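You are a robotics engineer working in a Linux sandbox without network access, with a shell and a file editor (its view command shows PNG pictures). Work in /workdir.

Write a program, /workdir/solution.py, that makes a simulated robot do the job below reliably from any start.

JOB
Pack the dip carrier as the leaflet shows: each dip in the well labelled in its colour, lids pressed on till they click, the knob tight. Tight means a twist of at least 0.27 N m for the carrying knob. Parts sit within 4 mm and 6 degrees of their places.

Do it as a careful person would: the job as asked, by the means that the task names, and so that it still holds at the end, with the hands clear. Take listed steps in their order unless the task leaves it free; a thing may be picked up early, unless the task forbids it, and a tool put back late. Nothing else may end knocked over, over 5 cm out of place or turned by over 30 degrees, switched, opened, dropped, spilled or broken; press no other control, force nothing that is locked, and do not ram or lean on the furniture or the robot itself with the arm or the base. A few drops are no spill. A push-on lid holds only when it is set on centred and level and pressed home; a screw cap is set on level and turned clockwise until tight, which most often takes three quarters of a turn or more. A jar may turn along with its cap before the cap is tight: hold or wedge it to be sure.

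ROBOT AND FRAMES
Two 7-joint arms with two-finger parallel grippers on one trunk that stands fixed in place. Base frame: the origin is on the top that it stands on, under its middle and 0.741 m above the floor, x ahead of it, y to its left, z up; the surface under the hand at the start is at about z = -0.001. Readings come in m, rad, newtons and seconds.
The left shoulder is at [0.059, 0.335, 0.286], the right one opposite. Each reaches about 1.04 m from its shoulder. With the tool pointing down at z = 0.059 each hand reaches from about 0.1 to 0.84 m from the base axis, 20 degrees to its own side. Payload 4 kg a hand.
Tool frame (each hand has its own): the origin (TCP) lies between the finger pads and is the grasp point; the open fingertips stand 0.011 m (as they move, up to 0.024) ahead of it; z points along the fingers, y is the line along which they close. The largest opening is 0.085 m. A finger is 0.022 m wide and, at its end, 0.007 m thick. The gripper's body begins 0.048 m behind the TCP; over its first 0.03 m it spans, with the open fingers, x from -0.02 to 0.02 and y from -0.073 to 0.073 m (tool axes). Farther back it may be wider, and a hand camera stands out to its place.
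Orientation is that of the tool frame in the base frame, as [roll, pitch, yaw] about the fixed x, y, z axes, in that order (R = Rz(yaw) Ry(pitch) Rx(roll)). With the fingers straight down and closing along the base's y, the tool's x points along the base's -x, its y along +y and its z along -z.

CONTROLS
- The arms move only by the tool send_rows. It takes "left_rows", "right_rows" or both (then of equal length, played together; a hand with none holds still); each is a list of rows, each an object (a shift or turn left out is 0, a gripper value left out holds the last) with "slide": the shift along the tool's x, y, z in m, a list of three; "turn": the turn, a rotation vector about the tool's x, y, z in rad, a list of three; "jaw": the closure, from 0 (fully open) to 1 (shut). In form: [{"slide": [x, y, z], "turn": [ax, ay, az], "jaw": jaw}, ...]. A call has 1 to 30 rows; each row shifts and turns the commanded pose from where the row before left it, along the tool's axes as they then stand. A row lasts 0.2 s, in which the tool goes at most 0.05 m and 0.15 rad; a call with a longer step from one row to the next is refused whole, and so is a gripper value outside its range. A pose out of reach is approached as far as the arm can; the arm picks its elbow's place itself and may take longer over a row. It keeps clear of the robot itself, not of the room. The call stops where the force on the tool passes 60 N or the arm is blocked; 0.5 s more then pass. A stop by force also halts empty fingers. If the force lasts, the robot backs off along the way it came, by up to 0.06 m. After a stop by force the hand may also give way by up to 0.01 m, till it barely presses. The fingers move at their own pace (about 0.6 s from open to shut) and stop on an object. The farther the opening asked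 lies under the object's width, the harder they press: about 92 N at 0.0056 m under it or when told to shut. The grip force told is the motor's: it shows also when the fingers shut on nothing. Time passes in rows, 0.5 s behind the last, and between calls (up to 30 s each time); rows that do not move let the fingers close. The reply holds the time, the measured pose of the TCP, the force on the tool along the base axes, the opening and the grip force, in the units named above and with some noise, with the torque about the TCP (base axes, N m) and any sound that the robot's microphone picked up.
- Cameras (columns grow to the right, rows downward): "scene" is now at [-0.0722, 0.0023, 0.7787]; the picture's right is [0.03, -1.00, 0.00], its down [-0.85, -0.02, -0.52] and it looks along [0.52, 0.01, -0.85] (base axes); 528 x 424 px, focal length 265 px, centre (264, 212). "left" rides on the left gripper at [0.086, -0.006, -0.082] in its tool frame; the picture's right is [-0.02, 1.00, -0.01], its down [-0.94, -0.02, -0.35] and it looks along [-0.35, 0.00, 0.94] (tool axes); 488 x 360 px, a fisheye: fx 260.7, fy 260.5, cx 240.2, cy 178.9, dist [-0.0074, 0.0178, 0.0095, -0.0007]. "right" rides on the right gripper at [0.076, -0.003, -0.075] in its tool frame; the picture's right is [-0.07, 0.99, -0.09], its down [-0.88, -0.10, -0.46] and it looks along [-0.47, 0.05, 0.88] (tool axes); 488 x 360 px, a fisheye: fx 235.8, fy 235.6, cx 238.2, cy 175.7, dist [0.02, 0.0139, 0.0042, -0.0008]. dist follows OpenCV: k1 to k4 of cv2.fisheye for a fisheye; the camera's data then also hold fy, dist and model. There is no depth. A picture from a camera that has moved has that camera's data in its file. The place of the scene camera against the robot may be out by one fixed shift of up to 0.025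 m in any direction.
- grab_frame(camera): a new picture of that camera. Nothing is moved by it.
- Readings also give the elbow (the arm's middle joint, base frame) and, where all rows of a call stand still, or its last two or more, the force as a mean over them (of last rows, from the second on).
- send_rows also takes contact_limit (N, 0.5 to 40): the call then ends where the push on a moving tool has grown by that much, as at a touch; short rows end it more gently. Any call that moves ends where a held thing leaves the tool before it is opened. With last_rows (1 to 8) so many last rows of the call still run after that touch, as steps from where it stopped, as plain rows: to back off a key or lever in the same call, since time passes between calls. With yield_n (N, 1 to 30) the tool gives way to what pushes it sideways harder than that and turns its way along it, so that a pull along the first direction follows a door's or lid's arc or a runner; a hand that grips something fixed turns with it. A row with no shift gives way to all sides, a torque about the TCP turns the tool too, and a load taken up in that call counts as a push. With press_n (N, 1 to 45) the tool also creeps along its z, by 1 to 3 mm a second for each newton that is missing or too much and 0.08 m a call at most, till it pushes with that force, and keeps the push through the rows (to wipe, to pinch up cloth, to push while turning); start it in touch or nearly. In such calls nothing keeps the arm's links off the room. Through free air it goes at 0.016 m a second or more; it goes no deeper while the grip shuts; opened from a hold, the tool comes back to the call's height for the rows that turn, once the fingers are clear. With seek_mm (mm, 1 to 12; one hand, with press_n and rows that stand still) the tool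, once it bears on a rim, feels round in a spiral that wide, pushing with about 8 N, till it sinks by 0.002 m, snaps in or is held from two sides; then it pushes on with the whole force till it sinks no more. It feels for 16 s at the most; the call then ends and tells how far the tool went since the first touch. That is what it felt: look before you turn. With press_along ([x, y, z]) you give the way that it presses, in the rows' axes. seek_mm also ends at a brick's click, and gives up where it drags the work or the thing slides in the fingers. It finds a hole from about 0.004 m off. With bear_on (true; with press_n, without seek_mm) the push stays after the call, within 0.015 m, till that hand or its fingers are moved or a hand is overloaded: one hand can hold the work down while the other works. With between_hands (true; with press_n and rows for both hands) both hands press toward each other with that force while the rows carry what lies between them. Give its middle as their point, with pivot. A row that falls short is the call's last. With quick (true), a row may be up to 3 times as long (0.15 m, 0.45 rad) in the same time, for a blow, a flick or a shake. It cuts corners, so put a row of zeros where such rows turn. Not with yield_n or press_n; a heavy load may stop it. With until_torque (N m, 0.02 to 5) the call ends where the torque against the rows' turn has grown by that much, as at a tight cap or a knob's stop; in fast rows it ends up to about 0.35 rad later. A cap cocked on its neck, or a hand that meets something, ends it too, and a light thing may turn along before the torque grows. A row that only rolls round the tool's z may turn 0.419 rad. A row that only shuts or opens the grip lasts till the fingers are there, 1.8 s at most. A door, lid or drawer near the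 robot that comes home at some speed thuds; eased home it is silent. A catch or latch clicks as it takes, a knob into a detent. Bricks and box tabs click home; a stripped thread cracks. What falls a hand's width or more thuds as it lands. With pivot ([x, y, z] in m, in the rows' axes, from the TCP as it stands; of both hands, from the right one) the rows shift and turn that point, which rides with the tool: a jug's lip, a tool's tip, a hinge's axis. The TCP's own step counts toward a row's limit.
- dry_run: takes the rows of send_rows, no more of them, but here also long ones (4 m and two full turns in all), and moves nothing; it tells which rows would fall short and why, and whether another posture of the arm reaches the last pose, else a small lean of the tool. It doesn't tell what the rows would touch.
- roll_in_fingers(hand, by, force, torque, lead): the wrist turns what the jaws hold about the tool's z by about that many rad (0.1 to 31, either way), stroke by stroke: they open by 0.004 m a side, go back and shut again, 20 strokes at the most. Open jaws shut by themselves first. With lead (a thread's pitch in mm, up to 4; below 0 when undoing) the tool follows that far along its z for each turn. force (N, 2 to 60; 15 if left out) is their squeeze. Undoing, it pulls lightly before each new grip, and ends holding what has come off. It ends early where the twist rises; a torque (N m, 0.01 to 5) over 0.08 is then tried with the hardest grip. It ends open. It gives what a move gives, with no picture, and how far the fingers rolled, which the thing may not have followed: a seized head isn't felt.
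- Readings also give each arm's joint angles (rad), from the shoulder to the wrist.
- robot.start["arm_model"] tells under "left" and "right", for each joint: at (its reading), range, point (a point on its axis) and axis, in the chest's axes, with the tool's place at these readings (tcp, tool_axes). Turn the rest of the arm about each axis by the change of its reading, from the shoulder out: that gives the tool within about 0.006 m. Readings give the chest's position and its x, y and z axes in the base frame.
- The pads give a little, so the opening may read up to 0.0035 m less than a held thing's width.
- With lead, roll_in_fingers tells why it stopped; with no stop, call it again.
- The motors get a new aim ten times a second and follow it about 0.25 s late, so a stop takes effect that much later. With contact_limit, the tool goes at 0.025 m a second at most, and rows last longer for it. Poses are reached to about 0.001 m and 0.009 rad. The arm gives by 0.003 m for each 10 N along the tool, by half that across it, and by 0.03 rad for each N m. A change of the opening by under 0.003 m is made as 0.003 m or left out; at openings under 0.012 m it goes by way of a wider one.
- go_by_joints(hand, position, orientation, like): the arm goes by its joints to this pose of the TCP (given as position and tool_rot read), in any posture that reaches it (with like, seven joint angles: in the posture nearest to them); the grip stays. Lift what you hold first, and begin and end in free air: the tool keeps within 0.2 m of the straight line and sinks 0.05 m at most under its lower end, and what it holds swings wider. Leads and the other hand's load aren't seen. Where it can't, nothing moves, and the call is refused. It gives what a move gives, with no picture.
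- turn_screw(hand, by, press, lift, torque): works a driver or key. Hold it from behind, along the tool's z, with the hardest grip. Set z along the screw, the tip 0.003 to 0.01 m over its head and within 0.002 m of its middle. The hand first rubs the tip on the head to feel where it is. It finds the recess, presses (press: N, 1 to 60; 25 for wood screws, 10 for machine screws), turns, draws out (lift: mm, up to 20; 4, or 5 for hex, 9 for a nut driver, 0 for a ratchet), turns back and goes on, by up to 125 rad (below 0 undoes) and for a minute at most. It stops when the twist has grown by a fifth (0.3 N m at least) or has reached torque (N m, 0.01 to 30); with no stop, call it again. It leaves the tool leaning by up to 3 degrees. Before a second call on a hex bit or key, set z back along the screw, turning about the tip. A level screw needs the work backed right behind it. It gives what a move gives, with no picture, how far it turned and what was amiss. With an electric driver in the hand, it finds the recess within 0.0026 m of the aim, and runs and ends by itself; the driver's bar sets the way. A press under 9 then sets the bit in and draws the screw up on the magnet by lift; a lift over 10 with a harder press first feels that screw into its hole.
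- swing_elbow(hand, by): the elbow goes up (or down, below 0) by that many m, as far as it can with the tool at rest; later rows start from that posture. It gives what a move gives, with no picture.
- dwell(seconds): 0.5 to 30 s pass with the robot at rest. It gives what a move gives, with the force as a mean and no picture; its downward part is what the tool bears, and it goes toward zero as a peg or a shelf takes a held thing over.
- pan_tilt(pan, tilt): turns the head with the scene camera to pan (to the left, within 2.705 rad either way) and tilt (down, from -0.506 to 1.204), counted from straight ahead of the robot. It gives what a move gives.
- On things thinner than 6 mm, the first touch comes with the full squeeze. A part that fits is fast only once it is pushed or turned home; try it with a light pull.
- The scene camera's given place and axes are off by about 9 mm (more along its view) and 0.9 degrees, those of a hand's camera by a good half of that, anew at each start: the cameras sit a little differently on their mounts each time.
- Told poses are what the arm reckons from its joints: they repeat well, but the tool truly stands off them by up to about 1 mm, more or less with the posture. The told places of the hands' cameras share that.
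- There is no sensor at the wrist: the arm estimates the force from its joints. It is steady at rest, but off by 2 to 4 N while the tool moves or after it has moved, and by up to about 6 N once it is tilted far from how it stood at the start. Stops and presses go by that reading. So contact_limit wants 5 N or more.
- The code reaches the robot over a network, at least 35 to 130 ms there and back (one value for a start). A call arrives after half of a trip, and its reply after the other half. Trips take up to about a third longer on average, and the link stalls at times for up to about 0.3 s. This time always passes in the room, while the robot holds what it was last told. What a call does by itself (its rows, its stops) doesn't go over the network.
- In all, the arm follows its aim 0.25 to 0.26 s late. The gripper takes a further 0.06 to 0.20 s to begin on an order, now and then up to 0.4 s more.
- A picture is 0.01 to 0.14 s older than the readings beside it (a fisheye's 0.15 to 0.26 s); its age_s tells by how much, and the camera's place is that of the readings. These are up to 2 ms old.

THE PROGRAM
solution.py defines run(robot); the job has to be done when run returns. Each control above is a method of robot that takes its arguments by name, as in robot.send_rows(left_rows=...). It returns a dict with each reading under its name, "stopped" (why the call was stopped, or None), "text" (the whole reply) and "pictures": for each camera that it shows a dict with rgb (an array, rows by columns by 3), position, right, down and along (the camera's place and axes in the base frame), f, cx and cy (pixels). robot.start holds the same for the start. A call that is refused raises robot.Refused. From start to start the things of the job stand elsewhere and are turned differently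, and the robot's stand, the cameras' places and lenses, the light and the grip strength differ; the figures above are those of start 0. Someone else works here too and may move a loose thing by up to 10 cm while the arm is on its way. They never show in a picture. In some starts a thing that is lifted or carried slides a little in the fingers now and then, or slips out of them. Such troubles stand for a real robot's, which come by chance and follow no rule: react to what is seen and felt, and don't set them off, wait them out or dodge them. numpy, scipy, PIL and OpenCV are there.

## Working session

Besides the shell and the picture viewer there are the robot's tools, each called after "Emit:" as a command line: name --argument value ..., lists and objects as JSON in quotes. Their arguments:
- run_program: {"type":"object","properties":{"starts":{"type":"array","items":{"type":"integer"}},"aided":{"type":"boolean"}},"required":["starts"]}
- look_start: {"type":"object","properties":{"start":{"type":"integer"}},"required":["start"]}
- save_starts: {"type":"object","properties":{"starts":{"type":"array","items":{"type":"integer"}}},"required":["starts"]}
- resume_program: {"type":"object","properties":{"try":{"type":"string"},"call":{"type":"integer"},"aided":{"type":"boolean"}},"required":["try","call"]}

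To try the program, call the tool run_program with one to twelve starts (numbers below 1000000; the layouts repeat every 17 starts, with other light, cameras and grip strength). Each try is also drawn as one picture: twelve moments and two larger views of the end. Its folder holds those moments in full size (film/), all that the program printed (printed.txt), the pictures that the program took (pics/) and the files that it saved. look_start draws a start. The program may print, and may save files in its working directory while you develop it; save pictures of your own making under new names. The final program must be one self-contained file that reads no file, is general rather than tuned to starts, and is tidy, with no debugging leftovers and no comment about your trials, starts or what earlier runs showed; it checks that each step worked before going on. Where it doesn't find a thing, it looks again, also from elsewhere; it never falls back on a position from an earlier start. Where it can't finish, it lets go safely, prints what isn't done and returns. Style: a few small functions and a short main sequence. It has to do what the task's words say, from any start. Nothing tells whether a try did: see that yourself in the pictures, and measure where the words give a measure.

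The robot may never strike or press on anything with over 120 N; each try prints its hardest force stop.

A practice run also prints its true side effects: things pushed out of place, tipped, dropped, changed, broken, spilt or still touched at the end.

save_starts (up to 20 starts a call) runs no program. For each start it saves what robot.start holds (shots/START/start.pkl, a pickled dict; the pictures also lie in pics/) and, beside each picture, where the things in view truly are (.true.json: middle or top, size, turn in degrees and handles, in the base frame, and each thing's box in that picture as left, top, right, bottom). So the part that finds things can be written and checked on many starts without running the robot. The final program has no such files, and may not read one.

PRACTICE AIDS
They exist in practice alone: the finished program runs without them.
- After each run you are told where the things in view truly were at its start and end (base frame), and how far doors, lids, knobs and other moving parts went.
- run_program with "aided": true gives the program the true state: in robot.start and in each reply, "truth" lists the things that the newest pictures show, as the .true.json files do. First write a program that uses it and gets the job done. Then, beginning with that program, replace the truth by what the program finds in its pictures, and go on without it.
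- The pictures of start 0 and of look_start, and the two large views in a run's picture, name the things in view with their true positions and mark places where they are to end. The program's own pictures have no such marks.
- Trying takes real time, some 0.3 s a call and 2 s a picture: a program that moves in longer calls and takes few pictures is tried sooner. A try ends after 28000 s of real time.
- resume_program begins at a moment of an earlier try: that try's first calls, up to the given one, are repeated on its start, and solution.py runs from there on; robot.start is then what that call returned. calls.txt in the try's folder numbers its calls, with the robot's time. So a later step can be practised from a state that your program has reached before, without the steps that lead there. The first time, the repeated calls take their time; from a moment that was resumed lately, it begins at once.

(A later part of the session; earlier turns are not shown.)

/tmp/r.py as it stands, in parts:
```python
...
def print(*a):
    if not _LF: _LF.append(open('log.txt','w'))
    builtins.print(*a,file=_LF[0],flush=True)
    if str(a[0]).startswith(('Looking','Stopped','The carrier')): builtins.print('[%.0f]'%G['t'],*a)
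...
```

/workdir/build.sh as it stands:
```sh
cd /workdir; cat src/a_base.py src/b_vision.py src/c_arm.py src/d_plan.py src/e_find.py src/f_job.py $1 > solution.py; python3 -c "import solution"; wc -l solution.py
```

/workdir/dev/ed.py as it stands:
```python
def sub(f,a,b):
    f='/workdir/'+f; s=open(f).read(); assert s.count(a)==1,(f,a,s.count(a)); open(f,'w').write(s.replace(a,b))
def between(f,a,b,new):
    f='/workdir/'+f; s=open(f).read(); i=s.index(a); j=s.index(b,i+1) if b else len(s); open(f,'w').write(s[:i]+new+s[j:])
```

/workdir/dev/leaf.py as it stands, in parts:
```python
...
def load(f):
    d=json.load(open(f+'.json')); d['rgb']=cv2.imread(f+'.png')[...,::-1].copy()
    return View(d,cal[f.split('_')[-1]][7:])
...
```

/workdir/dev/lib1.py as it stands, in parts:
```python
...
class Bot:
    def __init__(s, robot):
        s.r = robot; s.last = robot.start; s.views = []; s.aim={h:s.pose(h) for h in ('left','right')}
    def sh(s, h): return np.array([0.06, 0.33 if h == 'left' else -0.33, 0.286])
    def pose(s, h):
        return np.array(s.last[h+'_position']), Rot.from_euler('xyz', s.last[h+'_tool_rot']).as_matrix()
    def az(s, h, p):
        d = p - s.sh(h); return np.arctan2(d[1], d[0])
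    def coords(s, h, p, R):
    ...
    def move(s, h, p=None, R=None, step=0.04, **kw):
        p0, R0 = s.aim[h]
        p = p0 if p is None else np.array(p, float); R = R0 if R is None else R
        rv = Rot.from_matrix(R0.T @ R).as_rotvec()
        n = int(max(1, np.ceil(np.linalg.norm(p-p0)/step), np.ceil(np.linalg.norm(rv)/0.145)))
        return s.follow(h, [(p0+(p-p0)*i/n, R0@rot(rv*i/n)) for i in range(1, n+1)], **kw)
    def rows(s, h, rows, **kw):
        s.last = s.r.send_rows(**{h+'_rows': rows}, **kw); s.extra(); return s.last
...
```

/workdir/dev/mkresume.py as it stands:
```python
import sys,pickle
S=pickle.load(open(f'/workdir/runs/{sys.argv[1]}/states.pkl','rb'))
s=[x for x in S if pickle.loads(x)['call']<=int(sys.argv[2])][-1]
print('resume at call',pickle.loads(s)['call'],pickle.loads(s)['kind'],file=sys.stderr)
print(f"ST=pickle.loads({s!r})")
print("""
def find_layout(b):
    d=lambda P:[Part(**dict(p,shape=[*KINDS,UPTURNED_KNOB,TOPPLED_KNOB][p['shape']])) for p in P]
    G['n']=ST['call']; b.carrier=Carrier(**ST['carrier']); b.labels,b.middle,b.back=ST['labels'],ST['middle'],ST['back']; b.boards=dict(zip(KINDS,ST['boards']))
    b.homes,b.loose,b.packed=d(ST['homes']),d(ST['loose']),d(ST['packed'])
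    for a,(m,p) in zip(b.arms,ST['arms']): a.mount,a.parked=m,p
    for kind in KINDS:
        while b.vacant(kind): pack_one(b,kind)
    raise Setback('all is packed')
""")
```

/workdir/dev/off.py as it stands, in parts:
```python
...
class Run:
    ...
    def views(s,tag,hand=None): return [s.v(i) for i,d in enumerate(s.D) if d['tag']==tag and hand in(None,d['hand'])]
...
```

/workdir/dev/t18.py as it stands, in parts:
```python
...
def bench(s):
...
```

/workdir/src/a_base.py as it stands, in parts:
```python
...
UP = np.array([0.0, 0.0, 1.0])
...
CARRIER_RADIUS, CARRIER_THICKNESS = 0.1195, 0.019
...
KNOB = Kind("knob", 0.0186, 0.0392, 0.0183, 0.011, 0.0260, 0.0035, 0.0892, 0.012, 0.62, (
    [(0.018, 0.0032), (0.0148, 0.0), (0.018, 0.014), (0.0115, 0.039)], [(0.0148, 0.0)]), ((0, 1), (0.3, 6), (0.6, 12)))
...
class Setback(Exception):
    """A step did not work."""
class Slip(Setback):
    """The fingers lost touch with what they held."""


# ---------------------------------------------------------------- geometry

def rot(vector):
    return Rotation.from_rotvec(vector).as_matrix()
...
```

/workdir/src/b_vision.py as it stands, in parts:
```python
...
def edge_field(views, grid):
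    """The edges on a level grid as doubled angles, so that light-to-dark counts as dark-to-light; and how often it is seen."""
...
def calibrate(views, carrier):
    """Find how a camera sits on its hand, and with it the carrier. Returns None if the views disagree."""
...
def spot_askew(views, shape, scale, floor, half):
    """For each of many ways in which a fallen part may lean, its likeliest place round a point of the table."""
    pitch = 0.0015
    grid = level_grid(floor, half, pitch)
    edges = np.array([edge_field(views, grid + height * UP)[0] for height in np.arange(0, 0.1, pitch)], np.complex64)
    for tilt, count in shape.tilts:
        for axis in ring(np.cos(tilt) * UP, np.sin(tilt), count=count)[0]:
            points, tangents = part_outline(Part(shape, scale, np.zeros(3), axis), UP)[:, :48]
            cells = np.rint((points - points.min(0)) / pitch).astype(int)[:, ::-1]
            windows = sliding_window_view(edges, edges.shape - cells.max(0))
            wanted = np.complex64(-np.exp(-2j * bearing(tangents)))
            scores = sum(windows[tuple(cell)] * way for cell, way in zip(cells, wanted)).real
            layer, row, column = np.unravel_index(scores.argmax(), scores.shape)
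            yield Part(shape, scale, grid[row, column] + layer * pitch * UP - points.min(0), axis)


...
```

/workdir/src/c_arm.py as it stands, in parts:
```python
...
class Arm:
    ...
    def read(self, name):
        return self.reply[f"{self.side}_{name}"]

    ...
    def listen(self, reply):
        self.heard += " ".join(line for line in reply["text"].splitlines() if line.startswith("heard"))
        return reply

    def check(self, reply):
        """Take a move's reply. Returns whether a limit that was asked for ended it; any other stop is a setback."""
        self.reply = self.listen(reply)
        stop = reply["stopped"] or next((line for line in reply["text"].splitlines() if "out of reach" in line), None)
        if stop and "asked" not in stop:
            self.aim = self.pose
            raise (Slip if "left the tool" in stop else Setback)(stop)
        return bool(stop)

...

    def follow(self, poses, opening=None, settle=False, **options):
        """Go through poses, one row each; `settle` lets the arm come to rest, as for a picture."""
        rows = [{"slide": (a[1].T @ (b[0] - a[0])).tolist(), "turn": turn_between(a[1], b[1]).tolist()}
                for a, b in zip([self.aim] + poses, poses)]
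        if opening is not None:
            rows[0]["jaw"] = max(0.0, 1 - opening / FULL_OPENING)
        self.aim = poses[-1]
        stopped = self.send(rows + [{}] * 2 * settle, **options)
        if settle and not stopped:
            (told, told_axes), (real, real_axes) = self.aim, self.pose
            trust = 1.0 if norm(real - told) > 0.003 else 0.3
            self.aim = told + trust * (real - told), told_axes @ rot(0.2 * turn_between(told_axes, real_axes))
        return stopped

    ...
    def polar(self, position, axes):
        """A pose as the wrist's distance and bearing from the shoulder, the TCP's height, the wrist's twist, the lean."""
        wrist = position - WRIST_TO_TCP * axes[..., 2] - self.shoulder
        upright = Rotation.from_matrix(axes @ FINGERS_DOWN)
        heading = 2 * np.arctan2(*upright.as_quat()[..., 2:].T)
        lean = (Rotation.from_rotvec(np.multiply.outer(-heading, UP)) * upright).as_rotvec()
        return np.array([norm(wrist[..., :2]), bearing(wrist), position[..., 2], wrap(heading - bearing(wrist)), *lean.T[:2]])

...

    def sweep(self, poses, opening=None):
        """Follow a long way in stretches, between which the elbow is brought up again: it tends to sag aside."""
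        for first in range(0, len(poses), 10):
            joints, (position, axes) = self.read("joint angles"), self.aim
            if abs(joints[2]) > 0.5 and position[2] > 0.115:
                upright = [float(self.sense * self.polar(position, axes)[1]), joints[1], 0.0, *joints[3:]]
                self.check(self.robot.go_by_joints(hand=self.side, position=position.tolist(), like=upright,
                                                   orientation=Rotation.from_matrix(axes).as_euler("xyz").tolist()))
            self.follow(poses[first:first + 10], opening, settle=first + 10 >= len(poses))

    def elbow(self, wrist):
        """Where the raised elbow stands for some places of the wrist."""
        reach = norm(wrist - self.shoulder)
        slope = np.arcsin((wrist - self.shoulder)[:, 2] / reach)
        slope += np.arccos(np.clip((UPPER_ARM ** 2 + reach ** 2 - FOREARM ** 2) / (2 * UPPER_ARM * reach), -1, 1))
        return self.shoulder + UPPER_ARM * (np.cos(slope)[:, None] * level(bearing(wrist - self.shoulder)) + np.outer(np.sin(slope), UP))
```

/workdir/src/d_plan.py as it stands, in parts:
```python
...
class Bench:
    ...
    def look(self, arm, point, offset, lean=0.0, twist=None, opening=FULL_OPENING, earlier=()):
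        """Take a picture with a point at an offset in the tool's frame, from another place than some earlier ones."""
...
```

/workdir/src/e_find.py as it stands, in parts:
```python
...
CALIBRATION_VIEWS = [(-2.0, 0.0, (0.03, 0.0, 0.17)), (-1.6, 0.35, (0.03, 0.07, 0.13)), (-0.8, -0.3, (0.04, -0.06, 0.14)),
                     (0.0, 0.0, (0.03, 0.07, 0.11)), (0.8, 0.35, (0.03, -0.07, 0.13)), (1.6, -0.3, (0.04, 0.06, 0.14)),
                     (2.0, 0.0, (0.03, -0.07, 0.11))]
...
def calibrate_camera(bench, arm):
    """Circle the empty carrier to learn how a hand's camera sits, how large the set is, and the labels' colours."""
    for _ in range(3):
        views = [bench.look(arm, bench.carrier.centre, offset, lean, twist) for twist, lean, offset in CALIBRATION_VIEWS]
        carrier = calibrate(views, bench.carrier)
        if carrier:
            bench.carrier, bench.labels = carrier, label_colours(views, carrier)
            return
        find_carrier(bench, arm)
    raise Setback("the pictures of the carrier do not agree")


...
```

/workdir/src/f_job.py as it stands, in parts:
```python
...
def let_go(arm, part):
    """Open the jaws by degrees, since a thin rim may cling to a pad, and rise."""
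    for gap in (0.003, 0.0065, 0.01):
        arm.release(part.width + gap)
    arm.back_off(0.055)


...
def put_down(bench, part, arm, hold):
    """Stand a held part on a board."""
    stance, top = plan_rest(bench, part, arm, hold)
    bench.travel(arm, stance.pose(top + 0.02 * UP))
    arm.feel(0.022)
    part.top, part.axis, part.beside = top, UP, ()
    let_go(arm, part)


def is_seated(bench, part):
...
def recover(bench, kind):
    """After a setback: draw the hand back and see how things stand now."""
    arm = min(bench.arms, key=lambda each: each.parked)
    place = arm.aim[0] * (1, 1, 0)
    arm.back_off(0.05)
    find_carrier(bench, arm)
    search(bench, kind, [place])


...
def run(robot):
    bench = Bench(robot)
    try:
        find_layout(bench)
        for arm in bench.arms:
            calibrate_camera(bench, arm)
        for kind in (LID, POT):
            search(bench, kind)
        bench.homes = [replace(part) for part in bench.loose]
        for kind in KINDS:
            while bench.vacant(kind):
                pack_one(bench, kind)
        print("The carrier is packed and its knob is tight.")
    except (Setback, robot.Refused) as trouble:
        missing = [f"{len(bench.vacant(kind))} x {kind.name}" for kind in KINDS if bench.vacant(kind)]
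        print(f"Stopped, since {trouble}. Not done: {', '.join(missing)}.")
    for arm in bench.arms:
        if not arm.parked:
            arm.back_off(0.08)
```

Emit:
resume_program --try "038_start34" --call 713 --aided true

```text
start 34: the program ran to its end; ended at 1704 s after 226 calls; force stops 0; side effects: none; picture: runs/040_start34/film.png
truly, at the start (base frame, m): dip carrier middle [0.399, 0.028, 0.037], turned -76.0 degrees; barbecue dip middle [0.463, 0.404, 0.027], turned -31.0 degrees; garlic dip middle [0.249, 0.428, 0.027], turned 35.0 degrees; chili dip middle [0.338, 0.223, 0.027], turned -10.0 degrees; mustard dip middle [0.315, 0.33, 0.027], turned -86.0 degrees; herb dip middle [0.328, 0.418, 0.027], turned 71.0 degrees; curry dip middle [0.271, 0.237, 0.027], turned -93.0 degrees; keeper disc middle [0.454, 0.304, 0.018], turned 101.0 degrees; dip lid middle [0.251, -0.155, 0.012], turned 115.0 degrees; dip lid middle [0.303, -0.263, 0.015], turned -95.0 degrees; dip lid middle [0.297, -0.391, 0.013], turned 23.0 degrees; dip lid middle [0.341, -0.171, 0.015], turned -65.0 degrees; dip lid middle [0.461, -0.18, 0.015], turned -151.0 degrees; dip lid middle [0.44, -0.27, 0.015], turned 88.0 degrees; carrying knob middle [0.501, -0.306, 0.029], turned 67.0 degrees; dip lid board middle [0.399, -0.253, 0.004], turned -81.0 degrees
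truly, at the end (base frame, m): dip carrier middle [0.398, 0.029, 0.037], turned -76.0 degrees; barbecue dip middle [0.331, 0.012, 0.023], turned -75.0 degrees; garlic dip middle [0.379, -0.04, 0.023], turned -32.0 degrees; chili dip middle [0.448, -0.023, 0.023], turned -31.0 degrees; mustard dip middle [0.468, 0.046, 0.023], turned -132.0 degrees; herb dip middle [0.419, 0.098, 0.023], turned 4.0 degrees; curry dip middle [0.35, 0.08, 0.023], turned -131.0 degrees; keeper disc middle [0.399, 0.03, 0.053], turned 57.0 degrees; dip lid middle [0.35, 0.08, 0.04], turned 46.0 degrees; dip lid middle [0.331, 0.012, 0.04], turned 10.0 degrees; dip lid middle [0.419, 0.098, 0.04], turned 121.0 degrees; dip lid middle [0.379, -0.04, 0.04], turned -75.0 degrees; dip lid middle [0.468, 0.046, 0.04], turned -91.0 degrees; dip lid middle [0.448, -0.023, 0.04], turned 41.0 degrees; carrying knob middle [0.398, 0.029, 0.081], turned 21.0 degrees; dip leaflet middle [0.642, 0.054, 0.132], turned -88.0 degrees
[1247] Looking again, since toppled on purpose.
[1377] Looking again, since the knob is not where it was.
[1701] Stopped, since all is packed. Not done: .
```

```bash
cd /workdir && cat runs/040_start34/log.txt | cut -c1-250
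```

```text
[1218 c730 v2] knob well None right [ 0.5011 -0.3054  0.0502] tilt 0.0 lean -0.0 cost 0.0 ledge 0 carryin err [0.1 0.6 1.5] tilt 0
     grip -0.3 mm 17.8 N
[1244 c744] TOPPLED [([0.473, 0.322, 0.027], 72)]
Looking again, since toppled on purpose.
carrier Carrier(centre=array([0.3992, 0.0301, 0.0191]), yaw=np.float64(0.24635198000704936), scale=np.float64(1.0100105048701538))
survey v8 [0.4525 0.3023] []
   fallen [(('kno', 459, 308, 32, 0.55, 72), 'err [-0.4  0.1 -0.3] tilt 72')]
[1338 c779 v10] knob well None left [0.4587 0.3089 0.0336] tilt 71.0 lean -0.2 cost 1.8 ledge 0 carryin err [-0.9 -0.1  0.2] tilt 72
     grip -0.0 mm 19.1 N
[1362 c794] put down left [0.4538 0.3037 0.0501] short 3.0
Looking again, since the knob is not where it was.
carrier Carrier(centre=array([0.3988, 0.0289, 0.019 ]), yaw=np.float64(0.24635198000704936), scale=np.float64(1.0100105048701538))
survey v19 [0.4499 0.296 ] [('kno', 453, 303, 49, 0.77, 0)]
[1411 c824 v21] knob well None left [0.4536 0.3035 0.0496] tilt 0.0 lean -0.0 cost 0.0 ledge 0 carryin err [-0.4 -0.5  0.8] tilt 0
     grip -0.0 mm 18.6 N
     inhand [-0.4  0.2  0.1] deg [-0.   0.4  0. ] before: err [-0.3  0.   0.7] tilt 0 after: err [-0.6  0.   0.6] tilt 0
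[1462 c852] braced right [-3.1, -2.4, 24.0] short 10.0
[1478 c860 v25] knob well None left [0.3989 0.0291 0.1085] tilt 0.0 lean 0.0 cost 0.1 ledge 0 carryin err [-0.1  0.1  0.7] tilt 0
     wring 0.54 [0.48] ('rel', 262.0, 'carrier', -76.0, [0.398, 0.029])
     wring 0.70 [0.49] ('rel', 263.0, 'carrier', -76.0, [0.398, 0.029])
Stopped, since all is packed. Not done: .
cpu 87 elbow aside/back/j3 [0.4324 0.0103 1.21  ] resets 18
```

View /workdir/runs/040_start34/film.png

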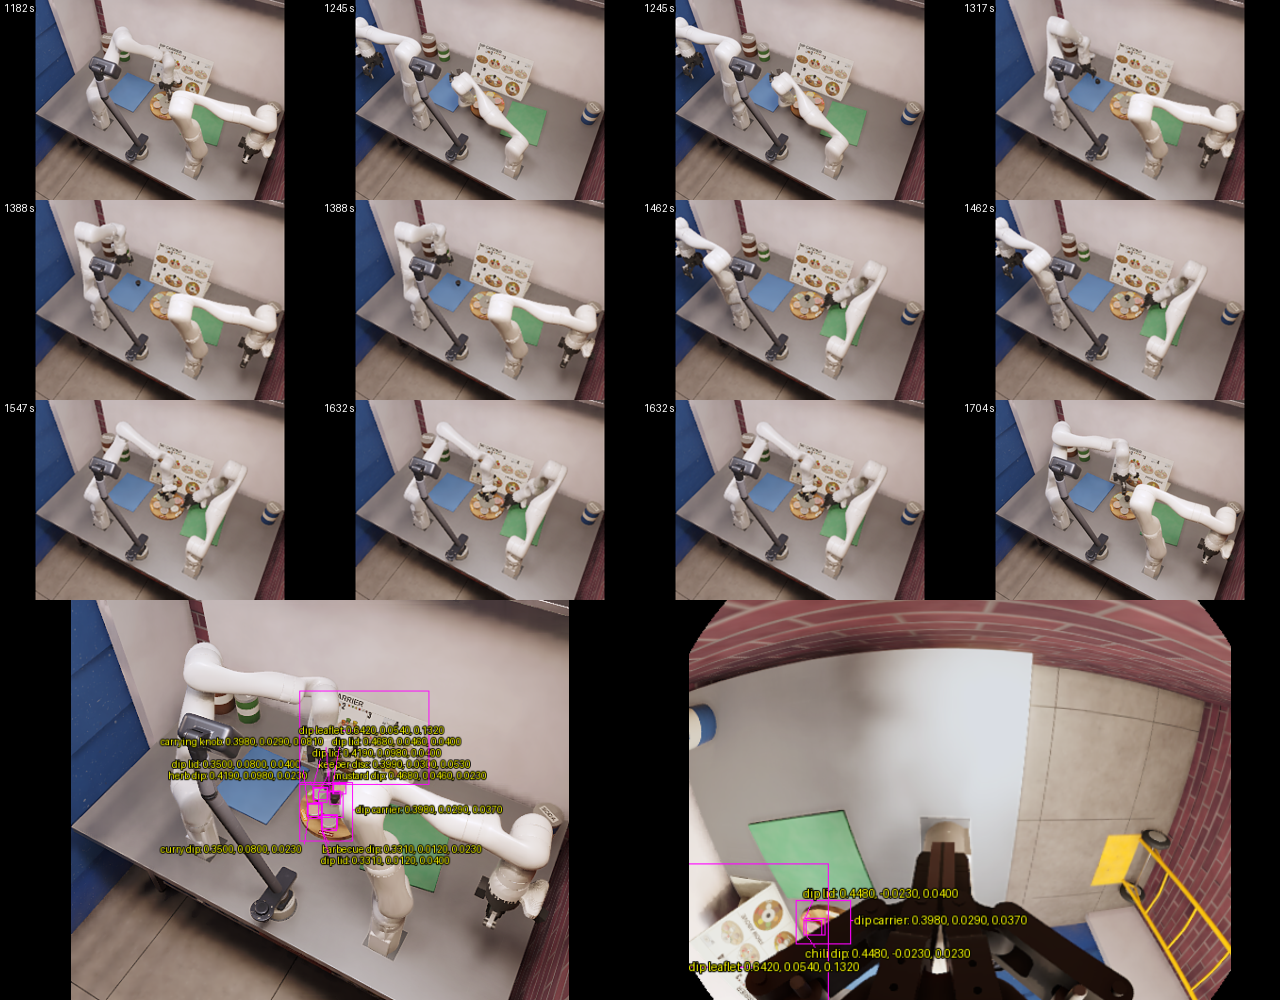

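```bash
cd /workdir && python3 - <<'EOF'
import pickle
V=pickle.load(open('runs/040_start34/views.pkl','rb'))
for i,v in enumerate(V):
    print(i,v['call'],v['tag'],v['hand'],[(t['centre'],t['yaw']) for t in v['truth'] or [] if 'leaflet' in t['name']])
EOF
```

```text
0 724 inspect<find_layout right []
1 726 inspect<find_layout right []
2 728 reach_round<move_to_seat right []
3 751 find_carrier<recover right [([0.642, 0.054, 0.132], -88.0)]
4 758 survey<search left []
5 760 survey<search left [([0.642, 0.054, 0.132], -88.0)]
6 764 survey<search left []
7 767 survey<search left []
8 769 inspect<find_layout left []
9 771 inspect<find_layout left []
10 777 reach_round<move_to_seat left []
11 796 inspect<find_layout left []
12 798 inspect<find_layout left []
13 802 reach_round<move_to_seat left []
14 806 find_carrier<recover left [([0.642, 0.054, 0.132], -88.0)]
15 809 survey<search left []
16 811 survey<search left [([0.642, 0.054, 0.132], -88.0)]
17 814 survey<search left []
18 816 survey<search left []
19 818 inspect<find_layout left []
20 820 inspect<find_layout left []
21 822 reach_round<move_to_seat left []
22 831 take_aim<set_on left [([0.642, 0.054, 0.132], -88.0)]
23 840 inspect<screw_tight left [([0.642, 0.054, 0.132], -88.0)]
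24 842 inspect<screw_tight left [([0.642, 0.054, 0.132], -88.0)]
25 858 reach_round<screw_tight left []
26 936 inspect<screw_tight left [([0.642, 0.054, 0.132], -88.0)]
27 938 inspect<screw_tight left [([0.642, 0.054, 0.132], -88.0)]
```

```bash
cd /workdir && cat dev/ed.py && python3 - <<'EOF'
exec(open('/workdir/dev/ed.py').read())
sub('f_job','''    part.top, part.axis, part.beside = top, UP, ()
    let_go(arm, part)''','''    part.top, part.axis, part.beside = top, UP, ()
    if part.toppled:
        part.shape = KNOB
    let_go(arm, part)''')
EOF
(cat dev/spy.py; echo "MODE='up'; TILT=1.4"; cat dev/topple.py; python3 dev/mkresume.py 038_start34 713) > /tmp/r.py; sh build.sh /tmp/r.py; grep -n "if part.toppled:" src/f_job.py
```

```text
def sub(f,a,b):
    f='/workdir/'+f; s=open(f).read(); assert s.count(a)==1,(f,a,s.count(a)); open(f,'w').write(s.replace(a,b))
def between(f,a,b,new):
    f='/workdir/'+f; s=open(f).read(); i=s.index(a); j=s.index(b,i+1) if b else len(s); open(f,'w').write(s[:i]+new+s[j:])
1549 solution.pyTraceback (most recent call last):
  File "<stdin>", line 2, in <module>
  File "<string>", line 2, in sub
FileNotFoundError: [Errno 2] No such file or directory: '/workdir/f_job'
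resume at call 713 knob
```

```bash
cd /workdir && python3 - <<'EOF'
exec(open('/workdir/dev/ed.py').read())
sub('src/f_job.py','''    part.top, part.axis, part.beside = top, UP, ()
    let_go(arm, part)''','''    part.top, part.axis, part.beside = top, UP, ()
    if part.toppled:
        part.shape = KNOB
    let_go(arm, part)''')
EOF
(cat dev/spy.py; echo "MODE='up'; TILT=1.4"; cat dev/topple.py; python3 dev/mkresume.py 038_start34 713) > /tmp/r.py; sh build.sh /tmp/r.py; grep -n "if part.toppled:" src/f_job.py
```

```text
1551 solution.py
143:    if part.toppled:resume at call 713 knob
```

Emit:
resume_program --try "038_start34" --call 713 --aided true

```text
start 34: the program ran to its end; ended at 1688 s after 244 calls; force stops 0; side effects: none; picture: runs/041_start34/film.png
truly, at the start (base frame, m): dip carrier middle [0.399, 0.028, 0.037], turned -76.0 degrees; barbecue dip middle [0.463, 0.404, 0.027], turned -31.0 degrees; garlic dip middle [0.249, 0.428, 0.027], turned 35.0 degrees; chili dip middle [0.338, 0.223, 0.027], turned -10.0 degrees; mustard dip middle [0.315, 0.33, 0.027], turned -86.0 degrees; herb dip middle [0.328, 0.418, 0.027], turned 71.0 degrees; curry dip middle [0.271, 0.237, 0.027], turned -93.0 degrees; keeper disc middle [0.454, 0.304, 0.018], turned 101.0 degrees; dip lid middle [0.251, -0.155, 0.012], turned 115.0 degrees; dip lid middle [0.303, -0.263, 0.015], turned -95.0 degrees; dip lid middle [0.297, -0.391, 0.013], turned 23.0 degrees; dip lid middle [0.341, -0.171, 0.015], turned -65.0 degrees; dip lid middle [0.461, -0.18, 0.015], turned -151.0 degrees; dip lid middle [0.44, -0.27, 0.015], turned 88.0 degrees; carrying knob middle [0.501, -0.306, 0.029], turned 67.0 degrees; dip lid board middle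 [0.399, -0.253, 0.004], turned -81.0 degrees
truly, at the end (base frame, m): dip carrier middle [0.403, 0.03, 0.037], turned -78.0 degrees; barbecue dip middle [0.334, 0.015, 0.023], turned -77.0 degrees; garlic dip middle [0.381, -0.038, 0.023], turned -34.0 degrees; chili dip middle [0.45, -0.024, 0.023], turned -33.0 degrees; mustard dip middle [0.472, 0.044, 0.023], turned -133.0 degrees; herb dip middle [0.424, 0.097, 0.023], turned 3.0 degrees; curry dip middle [0.355, 0.082, 0.023], turned -133.0 degrees; keeper disc middle [0.403, 0.031, 0.053], turned 56.0 degrees; dip lid middle [0.355, 0.082, 0.04], turned 45.0 degrees; dip lid middle [0.334, 0.015, 0.04], turned 8.0 degrees; dip lid middle [0.424, 0.097, 0.04], turned 120.0 degrees; dip lid middle [0.381, -0.038, 0.04], turned -77.0 degrees; dip lid middle [0.472, 0.044, 0.04], turned -92.0 degrees; dip lid middle [0.45, -0.024, 0.04], turned 39.0 degrees; carrying knob middle [0.403, 0.03, 0.081], turned -72.0 degrees; dip leaflet middle [0.639, 0.052, 0.132], turned -89.0 degrees
[1288] Looking again, since toppled on purpose.
[1686] Stopped, since all is packed. Not done: .
```

```bash
cd /workdir && cat runs/041_start34/log.txt | cut -c1-250
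```

```text
[1218 c730 v2] knob well None right [ 0.5009 -0.3055  0.0502] tilt 0.0 lean -0.0 cost 0.0 ledge 0 carryin err [-0.1  0.5  1.4] tilt 0
     grip -0.3 mm 18.3 N
     grip -0.4 mm 18.4 N
[1280 c763] put down left [0.4538 0.3037 0.0501] short 0.8
[1286 c765] TOPPLED [([0.455, 0.304, 0.029], 180)]
Looking again, since toppled on purpose.
carrier Carrier(centre=array([0.3986, 0.0287, 0.019 ]), yaw=np.float64(0.24635198000704936), scale=np.float64(1.0100105048701538))
survey v8 [0.4539 0.3038] [('kno', 454, 303, 49, 0.75, 0)]
[1321 c789 v10] UPTURNEDknob well None left [0.4548 0.3035 0.0501] tilt 0.0 lean -0.0 cost 0.0 ledge 0 carryin err [-0.2 -0.5  1.3] tilt 180
     grip -0.4 mm 19.1 N
     inhand [-0.2  0.4  0.8] deg [-0.6 -0.7  0. ] before: err [-0.6 -0.4  1.4] tilt 180 after: err [-1.1 -0.9  0.6] tilt 180
     grip -0.3 mm 18.3 N
[1372 c817] handed over short -0.3
[1385 c824] put down right [ 0.5013 -0.305   0.0499] short 3.0
[1395 c832 v14] knob well None right [ 0.5009 -0.3048  0.0503] tilt 0.0 lean -0.0 cost 0.0 ledge 0 carryin err [-0.1  0.2  1.5] tilt 0
     grip -0.0 mm 18.7 N
     inhand [-0.4  0.3 -0.5] deg [-0.2  0.8  0. ] before: err [-0.1  0.1  1.4] tilt 0 after: err [ 0.1 -0.2  1.9] tilt 0
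[1463 c868] braced right [-2.0, -2.8, 24.9] short 9.9
[1476 c874 v18] knob well None left [0.3989 0.0289 0.108 ] tilt 0.0 lean 0.0 cost 0.0 ledge 0 carryin err [-0.1 -0.1  0.2] tilt 0
     wring 0.63 [0.45, 0.42, 0.71] ('rel', 352.0, 'carrier', -76.0, [0.399, 0.029])
     wring 0.85 [0.5, 0.4, 0.39, 0.4, 0.8] ('rel', 354.0, 'carrier', -78.0, [0.403, 0.03])
Stopped, since all is packed. Not done: .
cpu 11 elbow aside/back/j3 [0.4884 0.0275 1.299 ] resets 8
```

```bash
cd /workdir && python3 - <<'EOF'
exec(open('/workdir/dev/ed.py').read())
between('src/c_arm.py','    def check(self, reply):','    def follow(','''    def move(self, control, **arguments):
        """Call a control. Returns whether a limit that was asked for ended the move; any other stop is a setback."""
        try:
            self.reply = reply = self.listen(control(**arguments))
            stop = reply["stopped"] or next((line for line in reply["text"].splitlines() if "out of reach" in line), None)
        except self.robot.Refused:
            stop = f"a move of the {self.side} arm was refused"
        if stop and "asked" not in stop:
            self.aim = self.pose
            raise (Slip if "left the tool" in stop else Setback)(stop)
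        return bool(stop)

    def send(self, rows, **options):
        return any(self.move(self.robot.send_rows, **{f"{self.side}_rows": rows[first:first + 30]}, **options)
                   for first in range(0, len(rows), 30))

''')
between('src/c_arm.py','    def sweep(self','    def elbow(','''    def raise_elbow(self):
        """Bring the elbow up again if it has sagged aside, provided that the hand is well clear of the bench."""
        joints, (position, axes) = self.read("joint angles"), self.aim
        if abs(joints[2]) > 0.5 and position[2] > 0.115:
            upright = [float(self.sense * self.polar(position, axes)[1]), joints[1], 0.0, *joints[3:]]
            try:
                self.move(self.robot.go_by_joints, hand=self.side, position=position.tolist(), like=upright,
                          orientation=Rotation.from_matrix(axes).as_euler("xyz").tolist())
            except Refusal:
                pass

    def sweep(self, poses, opening=None):
        """Follow a long way in stretches, keeping the elbow up."""
        for first in range(0, len(poses), 10):
            self.raise_elbow()
            self.follow(poses[first:first + 10], opening, settle=first + 10 >= len(poses))

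''')
sub('src/c_arm.py','''            try:
                self.move(self.robot.go_by_joints, hand=self.side, position=position.tolist(), like=upright,
                          orientation=Rotation.from_matrix(axes).as_euler("xyz").tolist())
            except Refusal:
                pass
''','''            with suppress(Refusal):
                self.move(self.robot.go_by_joints, hand=self.side, position=position.tolist(), like=upright,
                          orientation=Rotation.from_matrix(axes).as_euler("xyz").tolist())
''')
sub('src/c_arm.py','''            self.reply = reply = self.listen(control(**arguments))
            stop = reply["stopped"] or next((line for line in reply["text"].splitlines() if "out of reach" in line), None)
        except self.robot.Refused:
            stop = f"a move of the {self.side} arm was refused"
''','''            self.reply = reply = self.listen(control(**arguments))
        except self.robot.Refused as reason:
            self.aim = self.pose
            raise Refusal(f"a move was refused ({reason})") from reason
        stop = reply["stopped"] or next((line for line in reply["text"].splitlines() if "out of reach" in line), None)
''')
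sub('src/a_base.py','''    """The fingers lost touch with what they held."""
''','''    """The fingers lost touch with what they held."""


class Refusal(Setback):
    """The robot would not make a move."""
''')
sub('src/f_job.py','except (Setback, robot.Refused) as trouble:','except Setback as trouble:')
sub('src/e_find.py','''        views = [bench.look(arm, bench.carrier.centre, offset, lean, twist) for twist, lean, offset in CALIBRATION_VIEWS]
        carrier = calibrate(views, bench.carrier)
''','''        views = []
        for twist, lean, offset in CALIBRATION_VIEWS:
            with suppress(Setback):
                views.append(bench.look(arm, bench.carrier.centre, offset, lean, twist))
        carrier = calibrate(views, bench.carrier) if len(views) > 4 else None
''')
sub('src/b_vision.py','''    edges = np.array([edge_field(views, grid + height * UP)[0] for height in np.arange(0, 0.1, pitch)], np.complex64)
''','''    heights = np.arange(0, max(0.1, (CARRIER_THICKNESS + shape.seat) * scale), pitch)
    edges = np.array([edge_field(views, grid + height * UP)[0] for height in heights], np.complex64)
''')
EOF
cat > dev/doubt.py <<'EOF'

# ======== dev: make checks fail on purpose
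def _once(name,when=lambda *a:True,key=lambda *a:0):
    fn=globals()[name]
    def w(*a,**k):
        kk=(name,key(*a))
        if when(*a) and kk not in G:
            G[kk]=1; raise Setback(name+' doubted on purpose')
        return fn(*a,**k)
    globals()[name]=w
_once('confirm_seated',lambda b,arm,p:len(b.packed) in(1,5,12),lambda b,arm,p:len(b.packed))
_once('press_home',lambda b,arm,p:len(b.packed) in(7,11) and 'snap' not in arm.heard,lambda b,arm,p:len(b.packed))
_once('turn_down'); _once('is_tight')
EOF
cat dev/spy.py dev/doubt.py > /tmp/r.py; sh build.sh /tmp/r.py
```

```text
1526 solution.py
```

Emit:
run_program --starts '[35,37]' --aided true

```text
start 35: the program ran to its end; ended at 1441 s after 811 calls; force stops 0; side effects: none; picture: runs/042_start35/film.png
truly, at the start (base frame, m): dip carrier middle [0.413, 0.116, 0.029], turned -109.0 degrees; barbecue dip middle [0.536, 0.465, 0.02], turned -132.0 degrees; garlic dip middle [0.328, 0.47, 0.02], turned -82.0 degrees; chili dip middle [0.344, 0.298, 0.02], turned 71.0 degrees; mustard dip middle [0.398, 0.274, 0.02], turned -147.0 degrees; herb dip middle [0.349, 0.386, 0.02], turned -165.0 degrees; curry dip middle [0.436, 0.438, 0.02], turned 149.0 degrees; keeper disc middle [0.53, 0.317, 0.01], turned 170.0 degrees; dip lid middle [0.293, -0.093, 0.008], turned 78.0 degrees; dip lid middle [0.494, -0.26, 0.008], turned 22.0 degrees; dip lid middle [0.298, -0.222, 0.008], turned -157.0 degrees; dip lid middle [0.403, -0.082, 0.008], turned -137.0 degrees; dip lid middle [0.414, -0.18, 0.008], turned 122.0 degrees; dip lid middle [0.363, -0.249, 0.008], turned 21.0 degrees; carrying knob middle [0.484, -0.187, 0.022], turned -102.0 degrees; dip pot board middle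 [0.448, 0.361, -0.002], turned -95.0 degrees
truly, at the end (base frame, m): dip carrier middle [0.414, 0.114, 0.029], turned -110.0 degrees; barbecue dip middle [0.351, 0.137, 0.016], turned 159.0 degrees; garlic dip middle [0.362, 0.072, 0.016], turned -128.0 degrees; chili dip middle [0.427, 0.048, 0.016], turned 40.0 degrees; mustard dip middle [0.479, 0.092, 0.016], turned 175.0 degrees; herb dip middle [0.467, 0.159, 0.016], turned 164.0 degrees; curry dip middle [0.403, 0.181, 0.016], turned 111.0 degrees; keeper disc middle [0.414, 0.114, 0.045], turned 76.0 degrees; dip lid middle [0.362, 0.072, 0.032], turned 100.0 degrees; dip lid middle [0.479, 0.092, 0.032], turned 21.0 degrees; dip lid middle [0.403, 0.181, 0.032], turned -158.0 degrees; dip lid middle [0.427, 0.048, 0.032], turned -93.0 degrees; dip lid middle [0.467, 0.159, 0.032], turned -149.0 degrees; dip lid middle [0.351, 0.137, 0.032], turned 66.0 degrees; carrying knob middle [0.414, 0.114, 0.071], turned 98.0 degrees; dip leaflet middle [0.663, 0.066, 0.126], turned -95.0 degrees
[219] Looking again, since confirm_seated doubted on purpose.
[379] Looking again, since confirm_seated doubted on purpose.
[641] Looking again, since press_home doubted on purpose.
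[825] Looking again, since confirm_seated doubted on purpose.
[963] Looking again, since turn_down doubted on purpose.
[1267] Looking again, since is_tight doubted on purpose.
[1439] The carrier is packed and its knob is tight.

start 37: the program ran to its end; ended at 1452 s after 829 calls; force stops 0; side effects: none; picture: runs/042_start37/film.png
truly, at the start (base frame, m): dip carrier middle [0.347, 0.028, 0.029], turned -86.0 degrees; barbecue dip middle [0.196, 0.414, 0.018], turned 4.0 degrees; garlic dip middle [0.415, 0.388, 0.018], turned 89.0 degrees; chili dip middle [0.254, 0.239, 0.018], turned 54.0 degrees; mustard dip middle [0.2, 0.301, 0.018], turned 146.0 degrees; herb dip middle [0.321, 0.223, 0.018], turned 103.0 degrees; curry dip middle [0.31, 0.317, 0.018], turned -47.0 degrees; keeper disc middle [0.408, 0.264, 0.008], turned -127.0 degrees; dip lid middle [0.48, -0.305, 0.005], turned 138.0 degrees; dip lid middle [0.461, -0.198, 0.005], turned 110.0 degrees; dip lid middle [0.29, -0.385, 0.005], turned 15.0 degrees; dip lid middle [0.367, -0.201, 0.005], turned 16.0 degrees; dip lid middle [0.337, -0.299, 0.005], turned -45.0 degrees; dip lid middle [0.437, -0.372, 0.005], turned -7.0 degrees; carrying knob middle [0.257, -0.223, 0.02], turned 139.0 degrees; dip lid board middle [0.386, -0.269, -0.005], turned -83.0 degrees
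truly, at the end (base frame, m): dip carrier middle [0.348, 0.028, 0.029], turned -86.0 degrees; barbecue dip middle [0.276, 0.024, 0.014], turned -131.0 degrees; garlic dip middle [0.315, -0.037, 0.014], turned 19.0 degrees; chili dip middle [0.387, -0.032, 0.014], turned 38.0 degrees; mustard dip middle [0.419, 0.032, 0.014], turned 93.0 degrees; herb dip middle [0.38, 0.093, 0.014], turned 65.0 degrees; curry dip middle [0.308, 0.088, 0.014], turned -85.0 degrees; keeper disc middle [0.348, 0.029, 0.045], turned -172.0 degrees; dip lid middle [0.308, 0.088, 0.031], turned -177.0 degrees; dip lid middle [0.419, 0.032, 0.031], turned 110.0 degrees; dip lid middle [0.276, 0.024, 0.031], turned 134.0 degrees; dip lid middle [0.387, -0.032, 0.031], turned 39.0 degrees; dip lid middle [0.315, -0.037, 0.031], turned -63.0 degrees; dip lid middle [0.38, 0.093, 0.031], turned -16.0 degrees; carrying knob middle [0.348, 0.028, 0.073], turned 139.0 degrees; dip leaflet middle [0.609, 0.051, 0.123], turned -84.0 degrees
[231] Looking again, since confirm_seated doubted on purpose.
[429] Looking again, since confirm_seated doubted on purpose.
[551] Looking again, since press_home doubted on purpose.
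[775] Looking again, since press_home doubted on purpose.
[866] Looking again, since confirm_seated doubted on purpose.
[1021] Looking again, since turn_down doubted on purpose.
[1188] Looking again, since is_tight doubted on purpose.
[1450] The carrier is packed and its knob is tight.
```

```bash
cd /workdir && for r in 042_start35 042_start37; do echo == $r; grep -v "inhand\|^cal\|grip\|^carrier" runs/$r/log.txt | cut -c1-170 | grep -A5 "Looking"; tail -1 runs/$r/log.txt; done
```

```text
== 042_start35
Looking again, since confirm_seated doubted on purpose.
survey v38 [0.4265 0.0491] [('dip', 427, 49, 32, 0.69, 1)]
     seated True contact -0.9 [ 1.3  0.5 -1.5] 1.7 chili d err [ 0.2 -0.2 -0.4] tilt 0
     seated True contact -0.9 [ 0.9  0.5 -0.9] 0.0 chili d err [ 0.1 -0.6  0.3] tilt 0
     seated True contact -0.9 [ 0.6 -0.   0.5] 1.4 chili d err [-0.5 -1.4  1.7] tilt 0
[263 c160 v43] dip well 3 left [0.3287 0.47   0.0375] tilt 0.0 lean -0.0 cost 0.0 ledge 0 garlic  err [0.7 0.  0.7] tilt 0
--
Looking again, since confirm_seated doubted on purpose.
survey v65 [0.3492 0.1365] []
   fallen [(('dip', 349, 136, 33, 0.69, 1), 'err [ 0.7 -0.6  0.8] tilt 0')]
     seated True contact -1.0 [ 0.7  1.1 -0.5] 1.5 barbecu err [ 0.7 -0.6  0.8] tilt 0
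     seated True contact -1.0 [ 0.6  1.  -0.7] 0.0 barbecu err [ 0.2 -0.5  0.6] tilt 0
     seated True contact -1.0 [ 0.7  1.1 -1.2] 2.0 barbecu err [ 0.9 -0.3  0.1] tilt 0
--
Looking again, since press_home doubted on purpose.
survey v97 [0.4009 0.181 ] []
   fallen []
survey v101 [ 0.3935 -0.1623] [('kno', 483, -186, 40, 0.76, 0)]
   fallen []
survey v105 [0.4126 0.1156] []
--
Looking again, since confirm_seated doubted on purpose.
survey v116 [0.4128 0.1155] []
   fallen [(('kee', 413, 115, 53, 0.73, 0), 'err [ 0.1 -0.9  0.8] tilt 0')]
     seated True contact -0.1 [ 0.3 -0.3  0.4] 0.2 keeper  err [ 0.1 -0.9  0.8] tilt 0
     seated True contact -0.1 [ 0.  -0.5 -0.3] 0.0 keeper  err [-0.2 -1.   0.2] tilt 0
     seated True contact -0.1 [-0.1 -0.6  0. ] 0.3 keeper  err [-0.3 -1.1  0.5] tilt 0
--
Looking again, since turn_down doubted on purpose.
survey v131 [0.0009 0.5486] []
     seated True contact 0.4 [-0.1  0.3  0.1] 0.0 carryin err [ 0.   0.5 -0.1] tilt 0
     seated True contact 0.4 [0.1 0.1 0.1] 0.0 carryin err [ 0.2  0.4 -0. ] tilt 0
[1052 c633] braced left [-6.2, 2.3, 23.6] short 10.0
[1063 c639 v135] knob well None right [0.413  0.1154 0.0974] tilt 0.0 lean 0.0 cost 0.0 ledge 0 carryin err [ 0.   0.4 -0.4] tilt 0
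Looking again, since is_tight doubted on purpose.
survey v141 [0.0012 0.548 ] []
     seated True contact 0.4 [-0.8  1.2 -0.2] 0.0 carryin err [-1.   0.4  7.6] tilt 0
     seated True contact 0.4 [ 0.2  0.5 -8.2] 0.0 carryin err [ 0.  -0.4 -0.3] tilt 0
[1359 c747] braced left [-6.7, 1.9, 24.3] short 10.0
[1370 c753 v145] knob well None right [0.4142 0.1145 0.0901] tilt 0.0 lean 0.0 cost 0.0 ledge 0 carryin err [ 0.2 -0.5  0.3] tilt 0
cpu 163 elbow aside/back/j3 [0.5101 0.     0.82  ] resets 37
== 042_start37
Looking again, since confirm_seated doubted on purpose.
survey v38 [0.3791 0.0924] [('kee', 407, 264, 16, 0.78, 0), ('dip', 380, 92, 31, 0.73, 1), ('dip', 254, 239, 36, 0.68, 1)]
     seated True contact 0.7 [ 1.1 -0.1 -0.9] 1.9 herb di err [ 0.5  1.1 -0.7] tilt 0
     seated True contact 0.7 [ 0.8 -0.4 -0.2] 0.0 herb di err [-0.1  0.3 -0. ] tilt 0
     seated True contact 0.7 [ 0.5 -0.9  1.3] 1.4 herb di err [-0.8 -0.3  1.5] tilt 0
[278 c169 v43] dip well 2 left [0.3098 0.3171 0.0357] tilt 0.0 lean -0.0 cost 0.8 ledge 0 curry d err [-0.2  0.1 -0.1] tilt 0
--
Looking again, since confirm_seated doubted on purpose.
survey v65 [0.4198 0.0317] [('dip', 418, 33, 26, 0.56, 11)]
     seated False contact -0.9 [-0.7  2.5 -5.3] 11.5 mustard err [-2.  -2.1 -4.5] tilt 0
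     seated True contact -0.9 [ 0.3  1.6 -0.6] 0.0 mustard err [-0.1  0.4 -0.2] tilt 0
     seated True contact -0.9 [0.1 1.2 0.8] 0.5 mustard err [-0.2 -0.   1.3] tilt 0
[486 c303 v70] lid well 5 right [ 0.3671 -0.2011  0.0108] tilt 0.0 lean -0.0 cost 0.0 ledge 0 dip lid err [ 0.1 -0.1  0.8] tilt 0
--
Looking again, since press_home doubted on purpose.
survey v81 [ 0.3162 -0.0358] [('kno', 257, -223, 37, 0.63, 0), ('lid', 462, -198, 7, 0.78, 1)]
   fallen [(('lid', 315, -34, 37, 0.71, 4), 'err [ 0.6  1.3 -0.9] tilt 0')]
     seated True contact 0.5 [ 0.9  0.2 -0.4] 4.9 dip lid err [ 0.6  1.3 -0.9] tilt 0
     seated True contact 0.5 [ 1.  -1.6  0.3] 0.0 dip lid err [ 0.6 -0.1 -0.2] tilt 0
     pressed [1.1, -2.5, 13.9] seat 0.5 touch 9.7
--
Looking again, since press_home doubted on purpose.
survey v104 [0.3086 0.0889] []
   fallen [(('lid', 309, 89, 37, 0.77, 3), 'err [ 1.   0.5 -0.3] tilt 0')]
     seated True contact 0.8 [-1.1 -1.   0.4] 3.2 dip lid err [ 1.   0.5 -0.3] tilt 0
     seated True contact 0.8 [-1.2 -0.9  0.6] 0.0 dip lid err [ 1.   0.3 -0.1] tilt 0
     pressed [-0.5, -3.5, 10.5] seat 0.8 touch 9.8
--
Looking again, since confirm_seated doubted on purpose.
survey v115 [0.3475 0.0287] []
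   fallen [(('kee', 347, 28, 52, 0.74, 0), 'err [-0.3  0.5 -0.3] tilt 0')]
     seated True contact 0.2 [-0.6  0.6  0.3] 0.2 keeper  err [-0.3  0.5 -0.3] tilt 0
     seated True contact 0.2 [-0.7  0.6  0.2] 0.0 keeper  err [-0.4  0.5 -0.4] tilt 0
     seated True contact 0.2 [-1.   0.5  0.4] 0.3 keeper  err [-0.6  0.4 -0.1] tilt 0
--
Looking again, since turn_down doubted on purpose.
survey v130 [0.1574 0.5424] []
     seated True contact -1.9 [ 0.2  0.1 -1.3] 0.0 carryin err [ 0.5 -0.1 -0.2] tilt 0
     seated True contact -1.9 [-0.5  0.3 -2. ] 0.0 carryin err [-0.2  0.1 -0.9] tilt 0
[1104 c673] braced left [-0.9, 3.3, 24.3] short 11.0
[1123 c682 v134] knob well None right [0.3485 0.0282 0.0988] tilt 0.0 lean 0.0 cost 0.0 ledge 0 carryin err [ 0.5  0.2 -0.2] tilt 0
Looking again, since is_tight doubted on purpose.
survey v140 [0.1575 0.5434] []
     seated True contact -1.9 [-0.   0.2 -1.2] 0.0 carryin err [0.5 0.2 0.8] tilt 0
     seated True contact -1.9 [-0.6 -0.  -3.5] 0.0 carryin err [-0.1 -0.  -1.5] tilt 0
[1273 c747] braced left [-0.1, 3.5, 26.9] short 11.4
[1291 c756 v144] knob well None right [0.3488 0.0282 0.0972] tilt 0.0 lean 0.0 cost 0.0 ledge 0 carryin err [ 0.8  0.2 -0.8] tilt 0
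cpu 136 elbow aside/back/j3 [0.4917 0.0397 0.82  ] resets 42
```

```bash
cd /workdir && grep -v "inhand\|^cal\|grip\|^carrier" runs/042_start35/log.txt | cut -c1-200 | grep -B3 -A14 "press_home doubted"; cat dev/off2.py
```

```text
[582 c386 v86] lid well 0 right [ 0.4139 -0.18    0.0122] tilt 0.0 lean -0.0 cost 0.0 ledge 0 dip lid err [-0.1 -0.  -0.5] tilt 0
     pressed [-0.7, 2.1, -0.1] seat -1.7 touch 12.7
[618 c413 v90] lid well 1 right [ 0.2982 -0.2226  0.0124] tilt 0.0 lean -0.0 cost 0.6 ledge 0 dip lid err [ 0.2 -0.6 -0.3] tilt 0
Looking again, since press_home doubted on purpose.
survey v97 [0.4009 0.181 ] []
   fallen []
survey v101 [ 0.3935 -0.1623] [('kno', 483, -186, 40, 0.76, 0)]
   fallen []
survey v105 [0.4126 0.1156] []
   fallen [(('lid', 403, 181, 40, 0.76, 11), 'err [1.4 0.2 2.5] tilt 0')]
     seated False contact -1.1 [ 5.1 -0.5  1.9] 11.6 dip lid err [1.4 0.2 2.5] tilt 0
     seated True contact -1.1 [ 3.  -0.4  0.6] 0.0 dip lid err [0.2 0.2 1.1] tilt 0
     pressed [-1.0, 0.3, 0.1] seat -1.1 touch 11.7
[806 c499 v109] keeper disc well None left [0.5308 0.3168 0.0188] tilt 0.0 lean -0.0 cost 0.6 ledge 0 keeper  err [ 0.8 -0.2  1.3] tilt 0
Looking again, since confirm_seated doubted on purpose.
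survey v116 [0.4128 0.1155] []
   fallen [(('kee', 413, 115, 53, 0.73, 0), 'err [ 0.1 -0.9  0.8] tilt 0')]
     seated True contact -0.1 [ 0.3 -0.3  0.4] 0.2 keeper  err [ 0.1 -0.9  0.8] tilt 0
"""offline harness for spy runs"""
import pickle,sys,time,os,types,glob
exec(''.join(open(f).read() for f in sorted(glob.glob('/workdir/src/*.py'))))
np.set_printoptions(precision=4, suppress=True, linewidth=220)
NAME={POT:' dip',LID:'dip lid',DISC:'disc',KNOB:'knob'}
class FakeArm:
    def __init__(s,d): s.side=d['hand']; s.mount=d['mount']; s.pose=(d['p'],d['R']); s.w=d['width']
    def read(s,n): return s.w
class Run:
    def __init__(s,name): s.name=name; s.D=pickle.load(open(glob.glob(f'/workdir/runs/{name}')[0]+'/views.pkl','rb'))
    def v(s,i): d=s.D[i]; v=View(d,FakeArm(d)); v.d=d; v.i=i; v.carrier=d['carrier'] and Carrier(**d['carrier']); return v
    def groups(s,tag,n):
        I=[i for i,d in enumerate(s.D) if d['tag'].startswith(tag)]
        return [[s.v(i) for i in I[k:k+n]] for k in range(0,len(I)-n+1,n)]
def truths(V,kind):
    T=[]
    for v in V[::-1]:
        for t in v.d['truth'] or []:
            if t['name'].endswith(NAME[kind]) and all(norm(np.subtract(t['centre'],u['centre']))>0.01 for u in T): T.append(t)
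    return T
def err(p,V):
    c=p.top-p.axis*p.kind.height*p.scale/2; T=truths(V,p.kind)
    return min((c-t['centre'] for t in T),key=norm) if T else np.ones(3)
def mont(ims,cols,out='/workdir/pics/m.png'):
    ims=list(ims)
    while len(ims)%cols: ims.append(ims[0]*0)
    cv2.imwrite(out,np.clip(np.vstack([np.hstack(ims[i:i+cols]) for i in range(0,len(ims),cols)])[...,::-1],0,255).astype(np.uint8))
def crop(v,pt,half=60,sc=3,px=(),text=''):
    c=v.project(np.array(pt,float)); M=np.array([[sc,0,(half-c[0])*sc],[0,sc,(half-c[1])*sc]],float); n=int(2*half*sc)
    im=cv2.warpAffine(v.d['rgb'],M,(n,n),flags=cv2.INTER_CUBIC)
    for P,col in zip(px,[(255,0,255),(0,255,255),(255,255,0)]):
        for u in ((P-c+half)*sc).round().astype(int):
            if 0<=u.min() and u.max()<n-1: im[u[1]:u[1]+2,u[0]:u[0]+2]=col
    cv2.putText(im,text,(3,12),0,0.4,(255,255,0),1)
    return im
```

```bash
cd /workdir && python3 - <<'EOF'
exec(open('/workdir/dev/ed.py').read())
sub('src/f_job.py','''    place = arm.aim[0] * (1, 1, 0)
''','''    place = bench.middle if arm.parked else arm.aim[0] * (1, 1, 0)
''')
EOF
(cat dev/spy.py dev/doubt.py; python3 dev/mkresume.py 042_start37 600) > /tmp/r.py; sh build.sh /tmp/r.py; python3 - <<'EOF'
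import pickle
for r in ('042_start35','042_start37'):
    S=pickle.load(open(f'/workdir/runs/{r}/states.pkl','rb'))
    print(r,[(pickle.loads(s)['call'],pickle.loads(s)['kind']) for s in S][-6:])
EOF
```

```text
1537 solution.py
042_start35 [(477, 'lid'), (490, 'keeper disc'), (527, 'keeper disc'), (533, 'knob'), (607, 'knob'), (721, 'knob')]
042_start37 [(514, 'lid'), (524, 'keeper disc'), (566, 'keeper disc'), (572, 'knob'), (650, 'knob'), (724, 'knob')]resume at call 572 knob
```

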